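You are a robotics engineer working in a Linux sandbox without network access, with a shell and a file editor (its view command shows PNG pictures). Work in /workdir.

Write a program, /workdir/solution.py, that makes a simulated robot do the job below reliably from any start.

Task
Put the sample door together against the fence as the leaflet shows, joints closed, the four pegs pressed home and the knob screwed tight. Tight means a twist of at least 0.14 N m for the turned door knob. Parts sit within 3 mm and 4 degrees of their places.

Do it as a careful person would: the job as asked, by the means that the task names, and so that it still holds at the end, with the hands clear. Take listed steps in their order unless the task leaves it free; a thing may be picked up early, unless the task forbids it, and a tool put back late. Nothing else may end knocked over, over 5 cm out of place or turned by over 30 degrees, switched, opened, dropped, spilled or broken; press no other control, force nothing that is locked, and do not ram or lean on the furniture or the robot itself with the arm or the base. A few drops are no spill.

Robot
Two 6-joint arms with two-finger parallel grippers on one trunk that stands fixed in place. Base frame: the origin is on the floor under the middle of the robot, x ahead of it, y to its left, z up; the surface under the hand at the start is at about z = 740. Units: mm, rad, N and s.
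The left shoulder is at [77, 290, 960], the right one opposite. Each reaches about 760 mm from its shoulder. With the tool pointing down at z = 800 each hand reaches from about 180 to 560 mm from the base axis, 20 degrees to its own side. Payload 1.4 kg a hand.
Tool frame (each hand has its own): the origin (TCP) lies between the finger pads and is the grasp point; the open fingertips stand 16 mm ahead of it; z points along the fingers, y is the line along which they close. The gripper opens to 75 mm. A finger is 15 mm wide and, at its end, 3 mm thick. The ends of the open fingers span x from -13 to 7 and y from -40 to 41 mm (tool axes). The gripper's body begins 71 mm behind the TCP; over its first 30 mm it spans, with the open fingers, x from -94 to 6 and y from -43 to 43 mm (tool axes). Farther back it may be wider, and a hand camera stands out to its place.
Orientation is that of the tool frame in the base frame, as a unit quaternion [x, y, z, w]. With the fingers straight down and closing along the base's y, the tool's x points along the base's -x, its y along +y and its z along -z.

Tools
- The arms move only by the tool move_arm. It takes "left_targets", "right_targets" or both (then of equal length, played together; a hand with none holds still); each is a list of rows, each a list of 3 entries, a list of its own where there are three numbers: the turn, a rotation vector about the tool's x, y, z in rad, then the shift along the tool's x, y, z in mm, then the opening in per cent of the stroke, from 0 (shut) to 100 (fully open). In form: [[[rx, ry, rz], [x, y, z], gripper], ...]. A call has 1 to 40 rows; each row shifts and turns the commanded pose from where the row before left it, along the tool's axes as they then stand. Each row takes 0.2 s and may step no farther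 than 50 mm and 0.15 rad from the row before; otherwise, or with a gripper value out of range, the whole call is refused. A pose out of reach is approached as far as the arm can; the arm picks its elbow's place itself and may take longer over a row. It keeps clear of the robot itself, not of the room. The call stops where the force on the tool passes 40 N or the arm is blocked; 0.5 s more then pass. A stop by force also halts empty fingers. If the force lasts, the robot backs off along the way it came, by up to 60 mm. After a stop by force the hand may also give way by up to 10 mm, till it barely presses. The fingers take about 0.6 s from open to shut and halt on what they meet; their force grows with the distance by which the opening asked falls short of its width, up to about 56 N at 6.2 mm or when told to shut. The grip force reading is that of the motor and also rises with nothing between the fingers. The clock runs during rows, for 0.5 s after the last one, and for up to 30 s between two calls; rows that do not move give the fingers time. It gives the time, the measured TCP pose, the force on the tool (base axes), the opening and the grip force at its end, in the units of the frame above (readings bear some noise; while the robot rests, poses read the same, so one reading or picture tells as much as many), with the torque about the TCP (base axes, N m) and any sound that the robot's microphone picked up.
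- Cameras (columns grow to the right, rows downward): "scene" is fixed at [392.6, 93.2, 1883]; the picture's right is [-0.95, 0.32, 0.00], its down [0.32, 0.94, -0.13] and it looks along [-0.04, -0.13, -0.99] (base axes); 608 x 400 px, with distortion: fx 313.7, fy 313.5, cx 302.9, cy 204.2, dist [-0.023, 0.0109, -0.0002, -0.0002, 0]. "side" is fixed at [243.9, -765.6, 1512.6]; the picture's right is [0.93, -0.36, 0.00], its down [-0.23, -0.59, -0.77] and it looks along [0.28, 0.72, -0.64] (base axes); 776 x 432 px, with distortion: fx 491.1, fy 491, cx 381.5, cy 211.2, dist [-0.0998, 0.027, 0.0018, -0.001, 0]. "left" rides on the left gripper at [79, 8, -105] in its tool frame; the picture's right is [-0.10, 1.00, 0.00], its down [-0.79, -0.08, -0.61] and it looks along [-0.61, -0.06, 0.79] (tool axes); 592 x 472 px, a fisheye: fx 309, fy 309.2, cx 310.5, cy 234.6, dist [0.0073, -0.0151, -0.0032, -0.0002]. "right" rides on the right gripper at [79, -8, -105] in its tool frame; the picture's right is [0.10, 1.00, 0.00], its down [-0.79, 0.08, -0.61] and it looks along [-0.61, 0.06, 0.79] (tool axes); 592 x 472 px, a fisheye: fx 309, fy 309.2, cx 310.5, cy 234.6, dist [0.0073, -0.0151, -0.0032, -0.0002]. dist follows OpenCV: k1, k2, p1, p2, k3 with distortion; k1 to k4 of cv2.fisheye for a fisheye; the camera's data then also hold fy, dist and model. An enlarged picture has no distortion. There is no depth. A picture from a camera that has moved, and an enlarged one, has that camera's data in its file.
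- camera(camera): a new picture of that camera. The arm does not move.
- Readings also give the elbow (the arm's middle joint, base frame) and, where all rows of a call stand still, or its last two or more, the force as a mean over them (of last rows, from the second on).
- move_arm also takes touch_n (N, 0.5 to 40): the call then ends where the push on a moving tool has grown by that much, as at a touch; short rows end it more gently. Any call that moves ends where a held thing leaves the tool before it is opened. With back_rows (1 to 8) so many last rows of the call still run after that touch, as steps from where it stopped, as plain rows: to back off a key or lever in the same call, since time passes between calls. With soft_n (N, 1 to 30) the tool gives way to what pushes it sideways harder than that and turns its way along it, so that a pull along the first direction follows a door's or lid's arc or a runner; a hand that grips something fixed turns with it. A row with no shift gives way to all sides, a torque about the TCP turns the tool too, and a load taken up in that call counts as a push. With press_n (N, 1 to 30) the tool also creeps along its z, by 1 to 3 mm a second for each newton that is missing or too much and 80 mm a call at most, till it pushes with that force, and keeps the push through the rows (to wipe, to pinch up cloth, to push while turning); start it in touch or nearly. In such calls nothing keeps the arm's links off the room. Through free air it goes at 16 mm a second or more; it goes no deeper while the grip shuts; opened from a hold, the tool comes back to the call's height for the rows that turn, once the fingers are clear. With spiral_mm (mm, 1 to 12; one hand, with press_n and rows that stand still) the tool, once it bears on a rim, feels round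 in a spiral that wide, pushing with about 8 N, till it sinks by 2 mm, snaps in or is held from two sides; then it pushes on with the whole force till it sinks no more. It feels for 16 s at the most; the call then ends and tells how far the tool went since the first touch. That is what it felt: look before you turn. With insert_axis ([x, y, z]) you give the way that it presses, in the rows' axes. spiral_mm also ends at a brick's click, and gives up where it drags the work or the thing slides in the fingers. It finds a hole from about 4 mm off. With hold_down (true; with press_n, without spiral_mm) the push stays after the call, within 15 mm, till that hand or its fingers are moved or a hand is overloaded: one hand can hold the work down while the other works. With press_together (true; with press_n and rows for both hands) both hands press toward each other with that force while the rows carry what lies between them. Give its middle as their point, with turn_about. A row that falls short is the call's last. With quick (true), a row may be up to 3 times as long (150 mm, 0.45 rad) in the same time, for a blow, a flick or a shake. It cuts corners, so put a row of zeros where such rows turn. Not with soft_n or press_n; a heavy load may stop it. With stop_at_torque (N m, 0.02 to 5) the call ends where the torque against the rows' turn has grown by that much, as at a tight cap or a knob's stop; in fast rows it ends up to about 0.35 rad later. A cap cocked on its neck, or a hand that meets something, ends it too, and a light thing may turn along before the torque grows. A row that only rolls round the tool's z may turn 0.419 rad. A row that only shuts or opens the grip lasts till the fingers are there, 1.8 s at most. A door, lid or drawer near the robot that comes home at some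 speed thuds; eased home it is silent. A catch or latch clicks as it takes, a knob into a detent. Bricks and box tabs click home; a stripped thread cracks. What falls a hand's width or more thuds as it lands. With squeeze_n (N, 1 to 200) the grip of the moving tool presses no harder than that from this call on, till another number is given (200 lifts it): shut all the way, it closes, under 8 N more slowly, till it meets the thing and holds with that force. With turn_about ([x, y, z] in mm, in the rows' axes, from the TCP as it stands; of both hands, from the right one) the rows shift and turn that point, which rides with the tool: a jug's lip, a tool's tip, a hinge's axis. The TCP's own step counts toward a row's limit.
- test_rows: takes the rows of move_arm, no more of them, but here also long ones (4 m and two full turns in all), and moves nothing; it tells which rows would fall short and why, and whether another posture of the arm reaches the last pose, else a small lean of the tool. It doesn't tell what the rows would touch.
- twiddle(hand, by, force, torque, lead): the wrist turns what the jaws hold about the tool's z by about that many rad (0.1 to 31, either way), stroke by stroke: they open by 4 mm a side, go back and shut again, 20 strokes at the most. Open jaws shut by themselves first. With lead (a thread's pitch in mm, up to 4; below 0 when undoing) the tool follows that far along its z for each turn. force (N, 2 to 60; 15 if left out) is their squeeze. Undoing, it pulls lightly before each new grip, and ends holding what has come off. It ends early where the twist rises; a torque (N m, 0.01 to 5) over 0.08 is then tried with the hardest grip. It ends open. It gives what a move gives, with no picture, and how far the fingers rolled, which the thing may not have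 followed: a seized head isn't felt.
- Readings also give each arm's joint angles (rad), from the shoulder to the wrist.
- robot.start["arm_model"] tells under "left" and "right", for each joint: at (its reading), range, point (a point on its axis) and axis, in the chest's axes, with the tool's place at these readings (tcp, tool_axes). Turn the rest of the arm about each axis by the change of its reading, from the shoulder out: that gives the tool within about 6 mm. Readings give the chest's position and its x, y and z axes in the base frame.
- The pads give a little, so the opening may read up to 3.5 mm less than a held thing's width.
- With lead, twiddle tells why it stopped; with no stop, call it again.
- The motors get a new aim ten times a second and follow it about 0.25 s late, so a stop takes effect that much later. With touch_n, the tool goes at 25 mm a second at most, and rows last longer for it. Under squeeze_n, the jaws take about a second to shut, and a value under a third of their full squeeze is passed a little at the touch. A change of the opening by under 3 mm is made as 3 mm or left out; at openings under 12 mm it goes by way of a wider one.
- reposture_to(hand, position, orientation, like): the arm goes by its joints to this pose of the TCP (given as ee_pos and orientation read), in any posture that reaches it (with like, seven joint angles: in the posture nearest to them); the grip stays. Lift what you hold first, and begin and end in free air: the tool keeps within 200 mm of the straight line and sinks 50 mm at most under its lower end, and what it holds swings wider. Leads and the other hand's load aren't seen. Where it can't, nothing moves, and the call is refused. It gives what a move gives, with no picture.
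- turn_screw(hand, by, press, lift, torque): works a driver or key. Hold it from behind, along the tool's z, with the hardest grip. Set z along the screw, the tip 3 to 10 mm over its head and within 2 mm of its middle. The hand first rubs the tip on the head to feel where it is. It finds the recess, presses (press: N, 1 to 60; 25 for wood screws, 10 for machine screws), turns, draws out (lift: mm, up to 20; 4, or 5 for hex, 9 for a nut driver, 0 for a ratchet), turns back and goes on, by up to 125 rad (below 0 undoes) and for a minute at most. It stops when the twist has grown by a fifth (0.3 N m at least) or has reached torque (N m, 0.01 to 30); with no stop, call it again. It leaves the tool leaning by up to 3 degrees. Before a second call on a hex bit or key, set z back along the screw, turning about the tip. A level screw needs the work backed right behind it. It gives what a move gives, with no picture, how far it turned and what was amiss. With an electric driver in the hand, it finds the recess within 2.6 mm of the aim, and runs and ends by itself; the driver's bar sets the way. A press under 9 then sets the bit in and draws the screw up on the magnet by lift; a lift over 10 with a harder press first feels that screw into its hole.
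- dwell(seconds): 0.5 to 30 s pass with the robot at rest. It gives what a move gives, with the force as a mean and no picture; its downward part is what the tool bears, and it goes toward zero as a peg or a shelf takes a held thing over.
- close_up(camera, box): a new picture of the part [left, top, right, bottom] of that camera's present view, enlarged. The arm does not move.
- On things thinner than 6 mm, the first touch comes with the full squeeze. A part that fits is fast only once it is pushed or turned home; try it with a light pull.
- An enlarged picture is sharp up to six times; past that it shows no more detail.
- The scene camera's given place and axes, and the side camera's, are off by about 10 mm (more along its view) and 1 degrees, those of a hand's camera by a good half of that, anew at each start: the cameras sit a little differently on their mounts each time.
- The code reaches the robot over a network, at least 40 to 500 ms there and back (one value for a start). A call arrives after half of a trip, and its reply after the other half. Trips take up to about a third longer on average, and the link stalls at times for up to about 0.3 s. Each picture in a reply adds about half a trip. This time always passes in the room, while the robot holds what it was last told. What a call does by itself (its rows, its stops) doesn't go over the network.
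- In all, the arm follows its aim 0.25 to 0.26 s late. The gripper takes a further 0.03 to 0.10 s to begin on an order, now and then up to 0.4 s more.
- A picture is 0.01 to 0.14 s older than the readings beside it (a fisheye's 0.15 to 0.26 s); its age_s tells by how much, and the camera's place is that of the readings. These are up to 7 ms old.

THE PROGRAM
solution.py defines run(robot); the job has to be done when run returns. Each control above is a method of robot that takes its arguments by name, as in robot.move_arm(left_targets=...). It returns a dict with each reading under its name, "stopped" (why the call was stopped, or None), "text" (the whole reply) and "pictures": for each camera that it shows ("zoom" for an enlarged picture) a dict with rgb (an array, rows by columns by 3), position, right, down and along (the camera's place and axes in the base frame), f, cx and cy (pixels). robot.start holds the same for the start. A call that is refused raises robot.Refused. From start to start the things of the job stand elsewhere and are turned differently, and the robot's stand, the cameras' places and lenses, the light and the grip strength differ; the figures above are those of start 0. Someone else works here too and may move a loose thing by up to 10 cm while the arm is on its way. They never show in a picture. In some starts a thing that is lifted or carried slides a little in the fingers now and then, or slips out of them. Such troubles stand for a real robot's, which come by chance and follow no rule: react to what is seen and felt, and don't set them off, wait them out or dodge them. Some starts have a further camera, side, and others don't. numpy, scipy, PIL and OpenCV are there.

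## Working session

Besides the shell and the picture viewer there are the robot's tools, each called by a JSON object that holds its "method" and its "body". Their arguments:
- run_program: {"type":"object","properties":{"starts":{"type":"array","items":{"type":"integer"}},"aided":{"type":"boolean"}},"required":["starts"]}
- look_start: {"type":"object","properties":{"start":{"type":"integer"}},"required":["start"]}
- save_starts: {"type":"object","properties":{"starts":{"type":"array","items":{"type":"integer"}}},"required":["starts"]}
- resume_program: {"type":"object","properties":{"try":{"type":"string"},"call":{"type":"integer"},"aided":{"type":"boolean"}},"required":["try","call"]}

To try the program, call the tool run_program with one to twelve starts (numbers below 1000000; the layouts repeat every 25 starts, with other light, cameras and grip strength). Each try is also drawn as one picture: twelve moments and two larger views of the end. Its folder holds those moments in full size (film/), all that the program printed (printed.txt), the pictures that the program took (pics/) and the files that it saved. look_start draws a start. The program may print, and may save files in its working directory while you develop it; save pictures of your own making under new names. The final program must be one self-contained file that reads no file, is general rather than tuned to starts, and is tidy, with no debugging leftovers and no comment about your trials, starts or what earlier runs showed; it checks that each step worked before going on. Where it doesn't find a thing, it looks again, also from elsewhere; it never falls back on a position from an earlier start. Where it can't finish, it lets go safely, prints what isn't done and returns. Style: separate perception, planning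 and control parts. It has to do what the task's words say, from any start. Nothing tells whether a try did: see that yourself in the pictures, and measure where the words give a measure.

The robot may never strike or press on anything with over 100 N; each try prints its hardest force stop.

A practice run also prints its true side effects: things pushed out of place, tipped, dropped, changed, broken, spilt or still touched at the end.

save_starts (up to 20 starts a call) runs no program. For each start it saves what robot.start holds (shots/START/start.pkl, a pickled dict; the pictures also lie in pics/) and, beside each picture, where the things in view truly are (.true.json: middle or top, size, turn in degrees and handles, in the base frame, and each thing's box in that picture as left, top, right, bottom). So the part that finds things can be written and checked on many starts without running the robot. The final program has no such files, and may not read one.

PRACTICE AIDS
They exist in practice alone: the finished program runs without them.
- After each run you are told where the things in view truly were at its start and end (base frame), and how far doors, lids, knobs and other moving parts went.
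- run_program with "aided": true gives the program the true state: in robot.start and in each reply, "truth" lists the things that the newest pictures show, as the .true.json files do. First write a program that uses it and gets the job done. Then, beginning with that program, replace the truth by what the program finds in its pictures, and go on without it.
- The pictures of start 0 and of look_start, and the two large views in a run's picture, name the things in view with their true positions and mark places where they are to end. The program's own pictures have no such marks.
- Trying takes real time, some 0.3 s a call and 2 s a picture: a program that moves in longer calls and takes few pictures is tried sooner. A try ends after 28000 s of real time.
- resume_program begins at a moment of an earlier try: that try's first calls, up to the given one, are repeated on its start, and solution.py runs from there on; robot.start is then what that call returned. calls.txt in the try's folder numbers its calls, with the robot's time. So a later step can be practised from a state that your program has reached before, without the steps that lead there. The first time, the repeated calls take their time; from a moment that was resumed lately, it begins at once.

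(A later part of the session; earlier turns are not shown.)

```bash
cd /workdir && cat src/40_planning*
```

```text
# ----------------------------------------------------------------------------
# Planning: grips
# ----------------------------------------------------------------------------

DOWN = np.diag([-1.0, 1.0, -1.0])
FINGERTIP = 16.0
STROKE = 75.0
TRAVEL_HEIGHT = 50.0
FINGER_ROOM = 8.0
JOINT_ROOM = 0.06
TURNING_TILT = 11
HAND_CORNERS = np.array(box((-94, 6), both(43), (-71, -101)) + box((60, 100), both(30), (-90, -125)), float)


def pointing(x, y, z, yaw, tilt):
    """A tool pose with the fingertips over (x, y) and z above the ground, swung forward by tilt."""
    turn = rotation((0, 0, yaw)) @ rotation((0, -tilt, 0)) @ DOWN
    return pose((x, y, z + 6.5 * abs(math.sin(tilt))), turn) @ pose((0, 0, -FINGERTIP))


def raised(place, height):
    return shifted(place, z=height)


def facing(place, yaw):
    """A level pose at the same point."""
    return flat(*place[:2, 3], yaw, place[2, 3])


def levelled(place):
    """A flat part's pose, tipped level about its middle."""
    middle = carry(place, (0, 0, THICKNESS / 2))
    return flat(*middle[:2], yaw_of(place), middle[2] - THICKNESS / 2)


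def clamped(kind, hold):
    """How a part lies in the hand once the pads have shut on it: square to them and midway between."""
    if kind in FLAT_PARTS:
        axis = hold[:3, np.abs(hold[1, :2]).argmax()]
        turn = rotation(np.cross(axis * np.sign(axis[1]), (0, 1, 0)))
    else:
        turn = rotation(np.cross(hold[:3, 2], unit(hold[:3, 2] * (1, 0, 1))))
    middle = SHAPES[kind].middle
    return pose(carry(hold, middle) * (1, 0, 1), turn @ hold[:3, :3]) @ pose(-middle)


class Grip:
    """A way to hold or push a part: the tool's pose in the part's frame, the opening to come with and a cost."""

    def __init__(self, tool, width, cost, room=FINGER_ROOM):
        self.tool = tool
        self.width = width
        self.opening = width + 2 * room
        self.cost = cost


@functools.lru_cache(maxsize=None)
def flat_grips(kind, offsets=(0, -25, 25, -50, 50), tilts=(0, 10, 20, 30, 40), height=3, room=FINGER_ROOM):
    """Grips across a flat part, along its length and with the hand leaning along it."""
    shape = SHAPES[kind]
    size = shape.high - shape.low
    along = 0.0 if size[0] > size[1] else math.pi / 2
    return [Grip(flat(*shape.middle[:2], yaw) @ pointing(offset + 7 * math.tan(tilt), 0, height, 0, tilt),
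                 size[:2].min(), (offset / 45) ** 2 + 2 * (tilt - 0.1) ** 2 + (height - 3 + FINGER_ROOM - room) / 3, room)
            for yaw, offset, tilt in itertools.product((along, along + math.pi), offsets, np.radians(tilts))]


def awkward_grips(part):
    """Shallow and narrow grips for a flat part that is hemmed in, rolled with it if it leans."""
    tipped = inverse(levelled(part.pose)) @ part.pose
    grips = []
    for share in (0,) if is_level(part) else (0, 0.5, 1):
        for height, room in itertools.product((3, 6, 9), (8, 5, 3.5)):
            for grip in flat_grips(part.kind, (0, -35, 35, -65, 65), (0, 20, 35), height, room):
                tool = blend(pose((0, 0, 9)), tipped @ pose((0, 0, 9)), share) @ pose((0, 0, -9)) @ grip.tool
                section = carry(inverse(tool) @ tipped, part.shape.points)
                section = section[np.abs(section[:, 0]) < 12]
                across = section[section[:, 2] < FINGERTIP - 2, 1]
                if len(across) and np.ptp(across) > np.ptp(section[:, 1]) - 6:
                    centred = tool @ pose((0, (section[:, 1].max() + section[:, 1].min()) / 2, 0))
                    grips.append(Grip(centred, np.ptp(section[:, 1]), grip.cost + 2 * lean_of(tipped) * (1 - share), room))
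    return grips


@functools.lru_cache(maxsize=None)
def round_grips(kind, tilts):
    """Grips on the top of a peg, which leave its foot free to enter a hole, or round the head of the knob."""
    grips = []
    for yaw, tilt in itertools.product(np.radians((0, -30, 30, -60, 60, -90, 90)), np.radians(tilts)):
        if kind == "peg":
            tool, width = pointing(2.3 - 6.1 * math.cos(tilt), 0, 21, 0, tilt), 8
        else:
            tool, width = pointing(8.5 * math.sin(tilt), 0, 20.5 - 8.5 * math.cos(tilt) - 6.5 * math.sin(tilt), 0, tilt), 31
        grips.append(Grip(flat(0, 0, yaw) @ tool, width, yaw ** 2 + tilt ** 2))
    return grips


def usual_grips(kind):
    return flat_grips(kind) if kind in FLAT_PARTS else round_grips(kind, (0, TURNING_TILT, 20, 28, 35))


@functools.lru_cache(maxsize=None)
def pushers(kind, side, along=0):
    """Ways to set the fingers against a flat part's +x or -x side: nearly shut on a rail's tenon, else wide open."""
    part = Body(kind, np.eye(4))
    aside, opening, tilts = (1, 12.0, (28, 35, 42)) if kind == "rail" else (along, STROKE, (15, 20, 25, 32, 40))
    grips = []
    for yaw, tilt in itertools.product((0, math.pi), np.radians(tilts)):
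        tool = pointing(side * (part.shape.high[0] + 30), aside, 4.5, yaw, tilt)
        fingers = carry(tool, finger_shape(opening).points)
        fingers = fingers[fingers[:, 2] < THICKNESS]
        way = next(way for way in np.arange(0, 60, 0.25) if depth_in(part, fingers - (side * way, 0, 0)).max() > 0)
        grips.append(Grip(shifted(tool, x=-side * way), opening, 3 * (tilt - 0.55) ** 2, room=0))
    return grips


@functools.lru_cache(maxsize=None)
def tenon_grips(side):
    """Ways to take the tenon at a rail's +x or -x end between the fingertips."""
    return [Grip(pointing(side * 91, 1, 4, math.pi * (side > 0), tilt), 24, 3 * (tilt - 0.45) ** 2, room=13)
            for tilt in np.radians((20, 27, 35))]


# ----------------------------------------------------------------------------
# Planning: which hand, which grip and by way of where
# ----------------------------------------------------------------------------

LANE = Body("lane", np.eye(4), shape=Shape([Solid(box((-165, FENCE_X), both(142), (-20, 40)), UNKNOWN)], step=500))


def room(points, bodies):
    """At least how far points lie from all these bodies."""
    centre = points.mean(axis=0)
    reach = np.linalg.norm(points - centre, axis=1).max() + 15
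    near = [body for body in bodies
            if np.linalg.norm(body.middle - centre) < reach + np.linalg.norm(body.shape.high - body.shape.low) / 2]
    return min([15.0, points[:, 2].min() + KIT_HEIGHT] + [-depth_in(body, points).max() for body in near])


def outline_of(kind, place):
    """Points round a part, at a height where they meet the other things on the mat."""
    return carry(place, SHAPES[kind].points[::5] * (1, 1, 0) + (0, 0, 13.5))


def hand_fits(tool, opening, bodies):
    fingers = carry(tool, finger_shape(float(round(opening))).points[::3])
    return room(fingers, bodies) > 1.5 and room(carry(tool, HAND_CORNERS), bodies) > 10


def grip_frame(arm, kind, place):
    """The frame that a part's grips are given in: level for a flat part, facing the arm for a round one that stands."""
    if kind in FLAT_PARTS:
        return levelled(place)
    return facing(place, arm.calibration.bearing(place)) if is_upright(place) else place


def strain(arm, kind, grips, places):
    """For each grip and place, a cost that grows as the joints near their ends, there or above it."""
    tools = np.array([grip_frame(arm, kind, place) for place in places]) @ np.array([grip.tool for grip in grips])[:, None]
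    high = tools.copy()
    high[..., 2, 3] += TRAVEL_HEIGHT
    margins = arm.calibration.margins(np.array([tools, high]).reshape(-1, 4, 4)).reshape(2, *tools.shape[:2]).min(axis=0)
    costs = np.where(margins > JOINT_ROOM, 0.1 / np.maximum(margins, JOINT_ROOM) ** 1.3, np.inf)
    return costs + np.array([[grip.cost] for grip in grips]) + 0.4 * arm.parked


class Planner:
    """Chooses hands, grips and places for what the bench shows."""

    def __init__(self, arms, bench):
        self.arms = arms
        self.bench = bench

    def way(self, part, grips, places, arms=None):
        """The arm and grip that serve best at all these poses of a part, with room for the fingers; None if none does."""
        bodies = self.bench.others(part)
        rated = [(cost, arm, grip) for arm in (arms or self.arms) if grips
                 for cost, grip in zip(strain(arm, part.kind, grips, places).max(axis=1), grips) if cost < np.inf]
        for _, arm, grip in sorted(rated, key=lambda option: option[0]):
            if all(hand_fits(grip_frame(arm, part.kind, place) @ grip.tool, grip.opening, bodies) for place in places):
                return arm, grip
        return None

    def sweep(self, arm, knob, tool):
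        """The headings between which a hand can turn a knob: its left and right ends."""
        yaws = arm.calibration.bearing(knob) + np.radians(np.arange(-130, 131, 5))
        margins = arm.calibration.margins(np.array([facing(knob, yaw) @ tool for yaw in yaws]))
        runs = [list(run) for good, run in itertools.groupby(range(len(yaws)), lambda i: margins[i] > 0.12) if good]
        longest = max(runs, key=len, default=[0])
        return yaws[longest[-1]], yaws[longest[0]]

    def free_places(self, part, aside):
        """Poses in which a part lies well on the mat with room all round it; aside means out of the door's way."""
        bodies = self.bench.others(part) + [LANE] * aside
        yaws = np.radians((0, 90, 180, 270) if part.kind in FLAT_PARTS else (0,))
        places = []
        for x, y, yaw in itertools.product(range(-120, 101, 20), range(-390, 391, 30), yaws):
            points = outline_of(part.kind, flat(x, y, yaw))
            if np.all(np.abs(points[:, :2]) < KIT_HALF - 4) and room(points, bodies) > 13:
                places.append(flat(x, y, yaw))
        return places

    def leg(self, kind, arms, grips, ends, places):
        """For each place, the least cost of carrying a part between it and the ends in one grip."""
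        costs = [np.full(len(places), np.inf)]
        for arm in arms:
            at_ends = strain(arm, kind, grips, ends).max(axis=1) if ends else np.zeros(len(grips))
            best = [index for index in np.argsort(at_ends)[:12] if at_ends[index] < np.inf]
            if best:
                costs += list(np.maximum(strain(arm, kind, [grips[index] for index in best], places), at_ends[best, None]))
        return np.min(costs, axis=0)

    def stopover(self, part, goal, aside, holder=None):
        """Where to set a part down so that it can go on to its goal: the arm, the grip and the place; None if nowhere."""
        if holder:
            arms, grips, starts = [holder], [Grip(inverse(holder.hold), holder.opening, 0)], []
        else:
            arms, grips, starts = self.arms, usual_grips(part.kind), [part.pose]
        places = self.free_places(part, aside)
        if not places:
            return None
        total = self.leg(part.kind, arms, grips, starts, places)
        total += np.minimum(self.leg(part.kind, self.arms, goal.grips, goal.places, places), 50)
        total += [sum(np.linalg.norm(gap(place, end)[:3]) for end in (part.pose, *goal.places[:1])) / 600 for place in places]
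        for index in np.argsort(total)[:15]:
            way = self.way(part, grips, [*starts, places[index]], arms) if total[index] < np.inf else None
            if way:
                return *way, places[index]
        return None

    def fetch(self, part, goal, aside=False):
        """How to pick a part up: the arm, the grip and whether that grip serves at the goal; None if it can't be done."""
        if is_level(part):
            way = None if aside else self.way(part, goal.grips, [part.pose, *goal.places])
            if way:
                return *way, True
            way = self.stopover(part, goal, aside)
            if way:
                return *way[:2], False
        way = self.way(part, awkward_grips(part) if part.kind in FLAT_PARTS else [], [part.pose])
        return way and (*way, False)

    def drag(self, part, goal):
        """Where to draw a board or stile that lies out of reach: its side to draw by and the place; None if nowhere."""
        side = 1 if part.pose[0, 0] > 0 else -1
        best = None
        for distance in range(20, 141, 20):
            place = part.pose @ flat(-side * distance, 0)
            points = outline_of(part.kind, place)
            if room(points, self.bench.others(part)) < 6 or points[:, 0].min() < -KIT_HALF[0]:
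                break
            if self.way(part, flat_grips(part.kind), [place]):
                best = side, place
                if self.way(part, flat_grips(part.kind, tilts=(0, 10, 20, 30)), [shifted(place, x=20), *goal.places]):
                    break
        return best


# ----------------------------------------------------------------------------
# Planning: the door
# ----------------------------------------------------------------------------

class Goal:
    """The poses in which a part has to be held, and the grips that will do for that."""

    def __init__(self, places, grips):
        self.places = places
        self.grips = grips


class Slot:
    """Where a flat part belongs. It is set down at the entry and pushed along x; at the mouth it meets the frame."""

    def __init__(self, name, kind, place, entry, mouth):
        self.name = name
        self.kind = kind
        self.place = place
        self.entry = shifted(place, x=entry - place[0, 3])
        self.mouth = mouth
        self.rear = -1 if place[0, 0] > 0 else 1
        self.goal = Goal([self.entry], flat_grips(kind))

    def lacking(self, part):
        """How far a part is short of its place."""
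        return self.place[0, 3] - part.pose[0, 3]

    def has_on_track(self, part):
        off = gap(self.place, part.pose)
        return (part.kind == self.kind and is_level(part) and np.all(np.abs(off[1:]) < spread(10, 8, 3)[1:])
                and self.entry[0, 3] - 15 < part.pose[0, 3] < self.place[0, 3] + 6)


SLOTS = [Slot("the grooved stile", "grooved stile", flat(112, 0), 76, 84),
         Slot("the right rail", "rail", flat(21, -111), -11, -3),
         Slot("the left rail", "rail", flat(21, 111, math.pi), -11, -3),
         *(Slot(f"board {number + 1}", "board", flat(75 - 36 * number, 0), -103, -62) for number in range(4)),
         Slot("the tongued stile", "tongued stile", flat(-70, 0), -112, -97)]
GROOVED, RAILS, BOARDS, TONGUED = SLOTS[0], SLOTS[1:3], SLOTS[3:7], SLOTS[7]
HOLES = [(slot, side) for slot in (GROOVED, TONGUED) for side in both(1)]


class Door:
    """Tells from the bench how far the door has got."""

    def __init__(self, bench):
        self.bench = bench
        self.pegged = None

    def filled(self):
        """The part in each slot, or on its way in, up to the first empty slot."""
        if self.pegged:
            return self.pegged
        parts = {}
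        for slot in SLOTS:
            found = [part for part in self.bench.parts if slot.has_on_track(part) and part not in parts.values()]
            if not found:
                break
            parts[slot] = min(found, key=slot.lacking)
        return parts

    def loose(self):
        filled = self.filled()
        placed = [*filled.values(), *self.bench.built_in]
        if TONGUED in filled:
            placed += [self.standing_at("peg", self.hole(slot, side, filled[slot])) for slot, side in HOLES]
            placed.append(self.standing_at("knob", self.stud(filled[TONGUED])))
        return [part for part in self.bench.parts if part not in placed]

    def strays(self):
        """Loose parts that are in the door's way, or that lean on another part. The highest come first."""
        def leaning(part):
            others = self.bench.others(part, self.bench.kit)
            return not is_level(part) and room(carry(part.pose, part.shape.points), others) < 2 < part.middle[2] - 9
        found = [part for part in self.loose() if leaning(part) or depth_in(LANE, carry(part.pose, part.shape.points)).max() > 0]
        return sorted(found, key=lambda part: -part.middle[2])

    def tenon(self, slot, part, end):
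        """The middle of the tip of a rail's front (1) or rear (-1) tenon."""
        return carry(part.pose, (-end * slot.rear * 99, 1, THICKNESS / 2))

    def middle_line(self, slot):
        """The y along which a slot's part has to come in."""
        parts = self.filled()
        if slot in RAILS and GROOVED in parts:
            return slot.place[1, 3] + parts[GROOVED].pose[1, 3]
        if slot is not GROOVED and all(rail in parts for rail in RAILS):
            return np.mean([self.tenon(rail, parts[rail], -1)[1] for rail in RAILS])
        return slot.place[1, 3]

    def entry(self, slot):
        return shifted(slot.entry, y=self.middle_line(slot) - slot.entry[1, 3])

    def home(self, slot, part):
        """Where to push a part: to its place, but along its own line as long as it is short of the mouth."""
        stile = self.filled().get(GROOVED)
        if slot is TONGUED:
            return shifted(slot.place, y=self.middle_line(slot) if part.pose[0, 3] < slot.mouth + 12 else part.pose[1, 3])
        return slot.place if slot is GROOVED or stile is None else shifted(slot.place, y=stile.pose[1, 3])

    def hole(self, slot, side, stile=None):
        """The top of a peg's hole, in a stile that is in its place unless it is given."""
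        inset = HOLE_INSET if slot is TONGUED else -HOLE_INSET
        return pose(carry(stile.pose if stile else slot.place, (inset, side * HOLE_Y, THICKNESS)))

    def stud(self, stile=None):
        return pose(carry(stile.pose if stile else TONGUED.place, (0, 0, STUD_TOP)))

    def standing_at(self, kind, place):
        """The peg that stands in a hole, or the knob on the stud; None if there is none."""
        for part in self.bench.of_kind(kind):
            off = part.pose[:3, 3] - place[:3, 3]
            if is_upright(part.pose) and np.linalg.norm(off[:2]) < 6 and off[2] < -2:
                return part
        return None


class Seeker:
    """Where a hole or the stud may truly lie, relative to where it is seen."""

    CAPTURE = 0.85

    def __init__(self):
        self.spots = np.array(list(itertools.product(np.arange(-3, 3.1, 0.25), repeat=2)))
        self.chances = np.exp(-0.5 * np.square(self.spots / 0.8).sum(axis=1))

    def caught(self, offsets, blur):
        return ndtr((self.CAPTURE - np.linalg.norm(self.spots - offsets[..., None, :], axis=-1)) / blur)

    def best(self):
        return self.spots[np.argmax(self.caught(self.spots, 0.5) @ self.chances)]

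    def missed(self, offset):
        self.chances *= 1 - 0.9 * self.caught(offset, 0.25)
```

```bash
cd /workdir && cat src/50_arm*
```

```text
# ----------------------------------------------------------------------------
# Control: the arms
# ----------------------------------------------------------------------------

JOINTS = [0, 1, 3, 4, 5, 6]
SHOULDER = 1
STIFFNESS = np.array([80.0, 80.0, 80.0, 10.0, 10.0, 10.0]) * 1000
FRICTION_LAG = np.radians([0.5, 1.8, 0.8, 1.0, 0.8, 0.8])
SLIP_NOISE = np.radians([0.1, 0.2, 0.3, 0.2, 0.15, 0.13])
SLIDING = np.radians([0.3, 0.15, 0.15, 0.15, 0.15, 0.15])
PLAY = np.radians(0.25)
WEIGHT_SAG = np.radians([0, 0.2, 0.2, 0.5, 0.5, 0.5])
USUAL_WEIGHTS = np.array([0, 8, 5, 0.6, 0, 0])
POSE_NOISE = spread(0.15, 0.1)
JOINT_NOISE = math.radians(0.03)
STRAIGHTEST_ELBOW = 0.6
LENS = (79, 0, -105, 1)
BASE_FRONT = 195.0
BASE_TOP = 865.0
TIP = (0, 0, FINGERTIP)
NO_FORCE = np.zeros(3)
FULL_SQUEEZE = 200


class Chain:
    """An arm's kinematics, as the robot states them."""

    def __init__(self, start, side):
        model = start["arm_model"][side]
        chest = pose(start["chest position"], Rotation.from_matrix(np.transpose(start["chest axes"])).as_matrix())
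        self.zero = np.array(model["at"])[JOINTS]
        self.low, self.high = np.array(model["range"])[JOINTS].T
        self.low[2] = STRAIGHTEST_ELBOW - 0.1
        self.pivots = carry(chest, np.array(model["point"])[JOINTS])
        self.axes = unit(np.array(model["axis"])[JOINTS]) @ chest[:3, :3].T
        self.screws = np.zeros((6, 4, 4))
        self.screws[:, :3, :3] = np.cross(np.eye(3), self.axes[:, None])
        self.screws[:, :3, 3] = np.cross(self.pivots, self.axes)
        self.tool = chest @ pose(model["tcp"], Rotation.from_matrix(np.transpose(model["tool_axes"])).as_matrix())

    def frames(self, joints):
        """The tool's pose, and each joint's axis and a point on it. Takes one set of joints or many."""
        angles = (joints - self.zero)[..., None, None]
        steps = np.eye(4) + np.sin(angles) * self.screws + (1 - np.cos(angles)) * (self.screws @ self.screws)
        links = np.stack(list(itertools.accumulate(np.moveaxis(steps, -3, 0), np.matmul)), axis=-3)
        axes, pivots = (np.einsum("...nij,nj->...ni", links[..., :3, :3], items) for items in (self.axes, self.pivots))
        return links[..., -1, :, :] @ self.tool, axes, pivots + links[..., :3, 3]

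    def place(self, joints):
        return self.frames(joints)[0]

    def jacobian(self, joints, point=(0, 0, 0)):
        """How a point of the tool shifts, and how the tool turns, with each joint."""
        tool, axes, pivots = self.frames(joints)
        return np.vstack([np.cross(axes, carry(tool, point) - pivots).T, axes.T])

    def guess(self, targets):
        """Joints that head the arm and the hand about the right way for these poses."""
        def bearing(p):
            return np.arctan2(p[..., 1, 3] - self.pivots[0, 1], p[..., 0, 3] - self.pivots[0, 0])
        swing = bearing(targets) - bearing(self.tool)
        turn = targets[..., :3, :3] @ self.tool[:3, :3].T
        yaw = np.arctan2(turn[..., 1, 0] - turn[..., 0, 1], turn[..., 0, 0] + turn[..., 1, 1])
        joints = np.tile(self.zero, (*swing.shape, 1))
        joints[..., 0] += swing * np.sign(self.axes[0, 2])
        joints[..., 5] = wrap(joints[..., 5] + (yaw - swing) * np.sign(self.axes[5, 2]))
        return joints

    def solve(self, targets, joints):
        """The joints for one pose or many, from nearby ones; NaN where there are none."""
        for _ in range(20):
            tool, axes, pivots = self.frames(joints)
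            turn = rotation_vector(targets[..., :3, :3] @ np.swapaxes(tool[..., :3, :3], -1, -2))
            error = np.concatenate([targets[..., :3, 3] - tool[..., :3, 3], 200 * turn], axis=-1)
            missed = np.linalg.norm(error, axis=-1, keepdims=True) > 0.005
            if not missed.any():
                break
            slopes = np.concatenate([np.cross(axes, tool[..., None, :3, 3] - pivots), 200 * axes], axis=-1)
            step = np.linalg.solve(slopes @ np.swapaxes(slopes, -1, -2) + 4 * np.eye(6), slopes @ error[..., None])[..., 0]
            joints = joints + step / np.maximum(1, np.abs(step).max(axis=-1, keepdims=True) / 0.5)
        return np.where(missed, np.nan, joints)

    def margin(self, joints):
        """How far the joints are from their ends, and the hand's camera from the robot's base; below 0 if beyond."""
        lens = self.place(joints) @ LENS
        clear = np.maximum(lens[..., 0] - BASE_FRONT, lens[..., 2] - BASE_TOP) / 150
        return np.nan_to_num(np.minimum(np.minimum(joints - self.low, self.high - joints).min(axis=-1), clear), nan=-1.0)

    def weights(self, joints):
        """About how the arm's own weight loads each joint (N m)."""
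        tool, axes, pivots = self.frames(joints)
        masses = np.array([0, 1.4, 1.0, 0.45, 0.4, 0.8])
        centres = (pivots + np.vstack([pivots[1:], tool[:3, 3]])) / 2
        return np.array([masses[j:] @ np.cross(centres[j:] - pivots[j], (0, 0, -0.00981)) @ axes[j] for j in range(6)])


class Calibration:
    """Where an arm's tool truly is over the kit, learnt from its camera (a Kalman filter).

    The unknowns are the kit's pose, the tool's pose on the wrist, and for each
    joint an offset, its give under weight, its play and a passing error.
    """

    PASSING = np.radians([0.15, 0.1, 0.12, 0.15, 0.15, 0.15])

    def __init__(self, chain, kit):
        self.chain = chain
        self.kit = kit
        self.state = np.zeros(36)
        self.covariance = np.diag(np.concatenate([
            spread(20, 1.5, 2, 0.2), spread(4, 0.7), np.radians(np.full(6, 2.0)),
            (0.0001, 0.002, 0.002, 0.005, 0.01, 0.001), np.radians([0.25, 0.06, 0.08, 0.08, 0.08, 0.08]),
            self.PASSING]) ** 2)
        self.seen_at = chain.zero

    def kept(self, joints):
        """How much of the passing error is left this far from the last picture."""
        return math.exp(-np.linalg.norm(joints - self.seen_at) / 0.5)

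    def factors(self, joints, play):
        return np.hstack([np.eye(6), np.diag(self.chain.weights(joints)), np.diag(play), np.eye(6) * self.kept(joints)])

    def frames(self):
        return nudge(self.kit, self.state[:6]), nudge(np.eye(4), self.state[6:12])

    def tool(self, joints, play):
        kit, wrist = self.frames()
        return inverse(kit) @ self.chain.place(joints + self.factors(joints, play) @ self.state[12:]) @ wrist

    def true_joints(self, targets, near=None):
        kit, wrist = self.frames()
        targets = kit @ targets @ inverse(wrist)
        return self.chain.solve(targets, self.chain.guess(targets) if near is None else near)

    def joints(self, target, near, play):
        """The readings at which the tool truly has a pose; NaN if there are none."""
        true = self.true_joints(target, near)
        readings = true - self.factors(true, play) @ self.state[12:]
        return true - self.factors(readings, play) @ self.state[12:]

    def margins(self, targets):
        """How far the joints would be from their ends at each of many poses."""
        return self.chain.margin(self.true_joints(targets) - self.state[12:18])

    def bearing(self, place):
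        """The yaw in which a place on the kit lies from the shoulder."""
        away = place[:3, 3] - carry(inverse(self.frames()[0]), self.chain.pivots[0])
        return math.atan2(away[1], away[0])

    def expect(self, joints, play, mount):
        """Get ready for a picture from here. Gives the camera's pose and its covariance."""
        kept = self.kept(joints)
        self.state[30:] *= kept
        self.covariance[30:] *= kept
        self.covariance[:, 30:] *= kept
        self.covariance[30:, 30:] += np.diag(self.PASSING ** 2) * (1.2 - kept ** 2)
        self.seen_at = joints
        camera, state = self.tool(joints, play) @ mount, self.state
        self.slopes = np.empty((6, len(state)))
        for index, step in enumerate(1e-5 * np.eye(len(state))):
            self.state = state + step
            self.slopes[:, index] = gap(camera, self.tool(joints, play) @ mount) / 1e-5
        self.state, self.camera = state, camera
        return camera, self.slopes @ self.covariance @ self.slopes.T

    def learn(self, camera, covariance):
        """Take in what the picture made of the expected camera."""
        expected = self.slopes @ self.covariance @ self.slopes.T
        gain = self.covariance @ self.slopes.T @ np.linalg.inv(expected)
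        self.state = self.state + gain @ gap(self.camera, camera)
        self.covariance = self.covariance - gain @ (expected - covariance) @ gain.T


class Lag:
    """By how much each joint stays behind its command (a Kalman filter).

    The unknowns are how far the robot's command lies from where it is thought to be,
    each joint's bias and its lag from friction (both in part from the arm's weight).
    """

    def __init__(self, chain):
        self.chain = chain
        self.state = np.r_[np.zeros(18), FRICTION_LAG, np.zeros(6)]
        self.covariance = np.diag(np.r_[np.zeros(6), np.radians(np.full(6, 0.15)), WEIGHT_SAG, 0.25 * FRICTION_LAG,
                                        WEIGHT_SAG] ** 2)

    def factors(self, joints, direction):
        weights = self.chain.weights(joints)
        return np.hstack([np.eye(6), np.diag(weights), np.diag(direction),
                          np.diag(direction * (np.abs(weights) - USUAL_WEIGHTS))])

    def lead(self, joints, direction):
        return self.factors(joints, direction * np.ones(6)) @ self.state[6:]

    def twists(self, joints):
        _, axes, pivots = self.chain.frames(joints)
        return np.vstack([np.cross(pivots, axes).T, axes.T])

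    def forget_command(self, joints, doubt):
        twists = self.twists(joints) * doubt
        self.covariance[:6] = self.covariance[:, :6] = 0
        self.covariance[:6, :6] = twists @ twists.T

    def learn(self, joints, lag, direction, way):
        """Take in the lag after a move, and give the correction for the commanded pose.

        Direction tells which way each joint slid last (0 if it stuck). A lag
        that is far from the expected one comes from a touch and counts little.
        """
        self.covariance[6:12, 6:12] += np.eye(6) * math.radians(0.02 + 0.1 * min(way, 1.0)) ** 2
        rows = np.hstack([-np.linalg.inv(self.twists(joints)), self.factors(joints, direction)])
        noise = np.diag(np.where(direction != 0, SLIP_NOISE, FRICTION_LAG) ** 2)
        expected, surprise = rows @ self.covariance @ rows.T, lag - rows @ self.state
        oddness = surprise @ np.linalg.solve(expected + noise, surprise)
        gain = self.covariance @ rows.T @ np.linalg.inv(expected + noise * max(1.0, oddness / 20) ** 2)
        self.state = self.state + gain @ surprise
        self.covariance = self.covariance - gain @ rows @ self.covariance
        correction = pose(self.state[:3].copy(), rotation(self.state[3:6]))
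        self.state[:6] = 0
        return correction


class Arm:
    """Moves one hand to true poses over the kit, in spite of soft joints with friction."""

    def __init__(self, robot, side):
        self.robot = robot
        self.side = side
        self.chain = Chain(robot.start, side)
        self.lag = Lag(self.chain)
        self.play = np.zeros(6)
        self.joints = np.array(robot.start[f"{side}_joint angles"])[JOINTS]
        self.read(robot.start)
        self.find_command(SLIP_NOISE)
        self.grip = 100.0
        self.calibration = None
        self.stated_mount = inverse(self.reading) @ stated_pose(robot.start["pictures"][side])
        self.mount = None
        self.held = None
        self.hold = None
        self.parked = False

    def read(self, reply):
        """Take in a reply. The joints' coarse readings are refined by that of the tool's pose."""
        joints = np.array(reply[f"{self.side}_joint angles"])[JOINTS]
        tool = pose(reply[f"{self.side}_ee_pos"], Rotation.from_quat(reply[f"{self.side}_orientation"]).as_matrix())
        slopes = self.chain.jacobian(joints) / POSE_NOISE[:, None]
        joints += np.linalg.solve(slopes.T @ slopes + np.eye(6) / JOINT_NOISE ** 2,
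                                  slopes.T @ (gap(self.chain.place(joints), tool) / POSE_NOISE))
        self.pass_through(joints)
        self.opening = reply[f"{self.side}_gripper_width"]
        self.reading = tool
        self.reply = reply

    def pass_through(self, joints):
        self.play = np.clip(self.play + (joints - self.joints) / PLAY, -1, 1)
        self.joints = joints

    @property
    def tool(self):
        return self.calibration.tool(self.joints, self.play)

    @property
    def is_shut(self):
        return self.opening < 3

    @property
    def load(self):
        """The pose of what the hand holds."""
        return self.tool @ self.hold

    def joints_for(self, target, near=None):
        joints = self.calibration.joints(target, near, self.play)
        if self.chain.margin(joints) < 0:
            raise Trouble(f"the {self.side} arm can't reach {np.round(target[:3, 3])}")
        return joints

    def slopes(self, point, joints=None):
        """How a point of the tool shifts over the kit, and how the tool turns, with each joint."""
        slopes = self.chain.jacobian(self.joints if joints is None else joints, point)
        return twice(self.calibration.frames()[0][:3, :3].T) @ slopes

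    def plunge(self, point):
        """Where a point of the tool goes for each mm of height as the shoulder alone turns."""
        way = self.slopes(point)[:3, SHOULDER]
        return way / way[2]

    def leaning(self, joints, force, point):
        """By how much the joints have to be led so that a point of the tool pushes with a force (and a torque, N mm)."""
        return self.slopes(point, joints)[:len(force)].T @ force / STIFFNESS

    @property
    def twist(self):
        """The torque (N m) against a clockwise turn about the vertical, with the arm's own friction."""
        return self.reply[f"{self.side}_torque"][2]

    def row(self, target):
        """The row that takes the command to a pose, rounded as the robot takes it."""
        step = inverse(self.commanded) @ target
        turn, shift = rotation_vector(step[:3, :3]).round(4), step[:3, 3].round(1)
        self.commanded = self.commanded @ pose(shift, rotation(turn))
        return [turn.tolist(), shift.tolist(), float(self.grip)]

    def send(self, commands, rest=0, **options):
        """Run through joint commands, one a row, and stand still for some more rows."""
        rows = []
        for command in commands:
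            whole = gap(self.commanded, self.chain.place(command))
            count = int(max(np.linalg.norm(whole[:3]) / 40, np.linalg.norm(whole[3:]) / 0.13)) + 1
            rows += [self.row(self.chain.place(joints)) for joints in np.linspace(self.command, command, count + 1)[1:]]
            self.command = command
        rows += [[[0, 0, 0], [0, 0, 0], float(self.grip)]] * rest
        for first in range(0, len(rows), 40):
            self.read(self.robot.move_arm(**{f"{self.side}_targets": rows[first:first + 40]}, **options))
            trouble = self.reply["stopped"] or any("out of reach" in key for key in self.reply)
            if trouble:
                self.find_command(2 * FRICTION_LAG)
                raise Trouble(f"the {self.side} arm stopped short: {self.reply['stopped'] or 'out of reach'}")
            if self.held and self.is_shut:
                raise Trouble(f"the {self.held.kind} has slipped out of the {self.side} hand")

    def find_command(self, doubt):
        """Where the robot has set the command by itself, take it to lie where the arm is."""
        self.command = self.joints + self.lag.lead(self.joints, 0)
        self.commanded = self.chain.place(self.command)
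        self.lag.forget_command(self.joints, doubt)

    def run(self, path, force=None, point=TIP):
        """Follow a path of joint readings. Each joint that is to move is led by its lag, the others rest in the middle.

        A move in touch has a force, with which a point of the tool pushes.
        """
        stops = np.vstack([self.joints, *path])
        directions = np.sign(np.diff(stops, axis=0)) * (np.abs(np.diff(stops, axis=0)) > 1e-5)
        if len(path) > 1:
            path, directions = stops, np.vstack([directions[0], directions])
        self.send([joints + self.lag.lead(joints, direction) + (0 if force is None else self.leaning(joints, force, point))
                   for joints, direction in zip(path, directions)], rest=1)
        moved = (self.joints - np.where(directions[-1] > 0, stops.min(axis=0), stops.max(axis=0))) * directions[-1]
        self.play = np.where(moved > 2 * PLAY, directions[-1], self.play)
        if force is None:
            slid, way = np.where(moved > SLIDING, directions[-1], 0), float(np.linalg.norm(self.joints - stops[0]))
            self.commanded = self.lag.learn(self.joints, self.command - self.joints, slid, way) @ self.commanded
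            self.command = self.chain.solve(self.commanded, self.command)

    def swing(self, target, pace=30.0):
        """Go to a pose with the hand's height and lean kept even: straight with a load, else as the joints like best."""
        start, goal = self.tool, self.joints_for(target)
        count = int(1.3 * max(np.linalg.norm(gap(start, target)[:3]), 300 * np.abs(goal - self.joints).max()) / pace) + 3
        shares = np.arange(1, count + 1) / count
        leans = [pose((0, 0, end[2, 3]), rotation((0, 0, -heading(end))) @ end[:3, :3]) for end in (start, target)]
        path = []
        for share in 0.3 * shares + 0.7 * (3 * shares ** 2 - 2 * shares ** 3):
            plain = self.joints + share * (goal - self.joints)
            tool = self.calibration.tool(plain, self.play)
            over = (blend(start, target, share) if self.held else tool)[:2, 3]
            even = self.calibration.joints(flat(*over, heading(tool)) @ blend(*leans, share), plain, self.play)
            path.append(even if self.chain.margin(even) > 0 else plain)
        self.run(path)

    def trace(self, targets, force=None, point=TIP):
        path = [self.joints]
        for target in targets:
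            path.append(self.joints_for(target, path[-1]))
        self.run(path[1:], force, point)

    def line(self, target, pace=8.0, force=None, point=TIP):
        """Move the tool straight to a pose."""
        start = self.tool
        whole = gap(start, target)
        count = int(max(np.linalg.norm(whole[:3]), 150 * np.linalg.norm(whole[3:])) / pace) + 1
        self.trace([blend(start, target, share) for share in np.arange(1, count + 1) / count], force, point)

    def orbit(self, start, centre, angle, rise=0.0, force=None):
        """From a pose, turn the tool about the vertical through a point and raise it on the way."""
        count = int(abs(angle) / 0.125) + 1
        self.trace([flat(*centre[:2], share * angle, share * rise) @ shifted(start, *-centre[:2])
                    for share in np.arange(1, count + 1) / count], force, carry(inverse(start), centre))

    def dip(self, depth, point):
        """Lower a point of the tool by the shoulder alone. That way is exact, as no other joint slips."""
        step = np.eye(6)[SHOULDER] * -depth / self.slopes(point)[2, SHOULDER]
        self.run([self.joints + step * share for share in (0.33, 0.67, 1)], NO_FORCE)

    def relax(self):
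        self.run([self.joints], NO_FORCE)

    def error(self, target, point=(0, 0, 0)):
        """The step that would bring a point of the tool to where the target has it."""
        return gap(self.tool @ pose(point), target @ pose(point))

    def measure(self, tolerance, point, dipping):
        """Turns an error into shares of the tolerance. Before a dip, what counts sideways is where the dip would end."""
        scale = np.eye(6)
        if dipping:
            scale[:2, 2] = -self.plunge(point)[:2]
        return scale / tolerance[:, None]

    def correction(self, error, measure, point):
        """The joint steps likeliest to bring an error within its tolerance. Each joint that moves adds its slip."""
        slopes, wanted = measure @ self.slopes(point), measure @ error
        options = []
        for chosen in np.array(list(itertools.product((False, True), repeat=6)))[1:]:
            step = np.zeros(6)
            step[chosen] = np.linalg.lstsq(slopes[:, chosen], wanted, rcond=None)[0]
            left = wanted - slopes @ step
            scatter = np.linalg.norm(slopes * SLIP_NOISE * np.where(chosen, 1, 0.15), axis=1)
            options.append((np.prod(ndtr((1 - left) / scatter) - ndtr((-1 - left) / scatter)), step))
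        return max(options, key=lambda option: option[0])[1]

    def is_at(self, target, tolerance, point=(0, 0, 0), dipping=False):
        return np.abs(self.measure(tolerance, point, dipping) @ self.error(target, point)).max() <= 1

    def settle(self, target, tolerance, point=(0, 0, 0), dipping=False, tries=8):
        """Correct the pose till a point of the tool is within the tolerance, which widens a little with each try."""
        for attempt in range(tries):
            if self.is_at(target, tolerance * (1 + 0.08 * attempt), point, dipping):
                return
            step = self.correction(self.error(target, point), self.measure(tolerance, point, dipping), point)
            self.run([self.joints + step])
        error = self.error(target, point)
        if np.linalg.norm(error[:3]) > 5:
            raise Trouble(f"the {self.side} hand is held back by {error[:3].round()} mm")

    def set_opening(self, opening):
        self.grip = float(np.clip(100 * opening / STROKE, 0, 100))
        self.send([], 2)

    def shut(self, squeeze=FULL_SQUEEZE):
        self.grip = 0.0
        self.send([], 2, squeeze_n=squeeze)

    def picture(self):
        """A picture from the hand's camera, taken at rest."""
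        for _ in range(3):
            picture = self.robot.camera(camera=self.side)["pictures"][self.side]
            drift = gap(self.reading, stated_pose(picture) @ inverse(self.stated_mount))
            if np.all(np.abs(drift) < spread(2, 0.6)):
                break
            self.send([], 1)
        return picture
```

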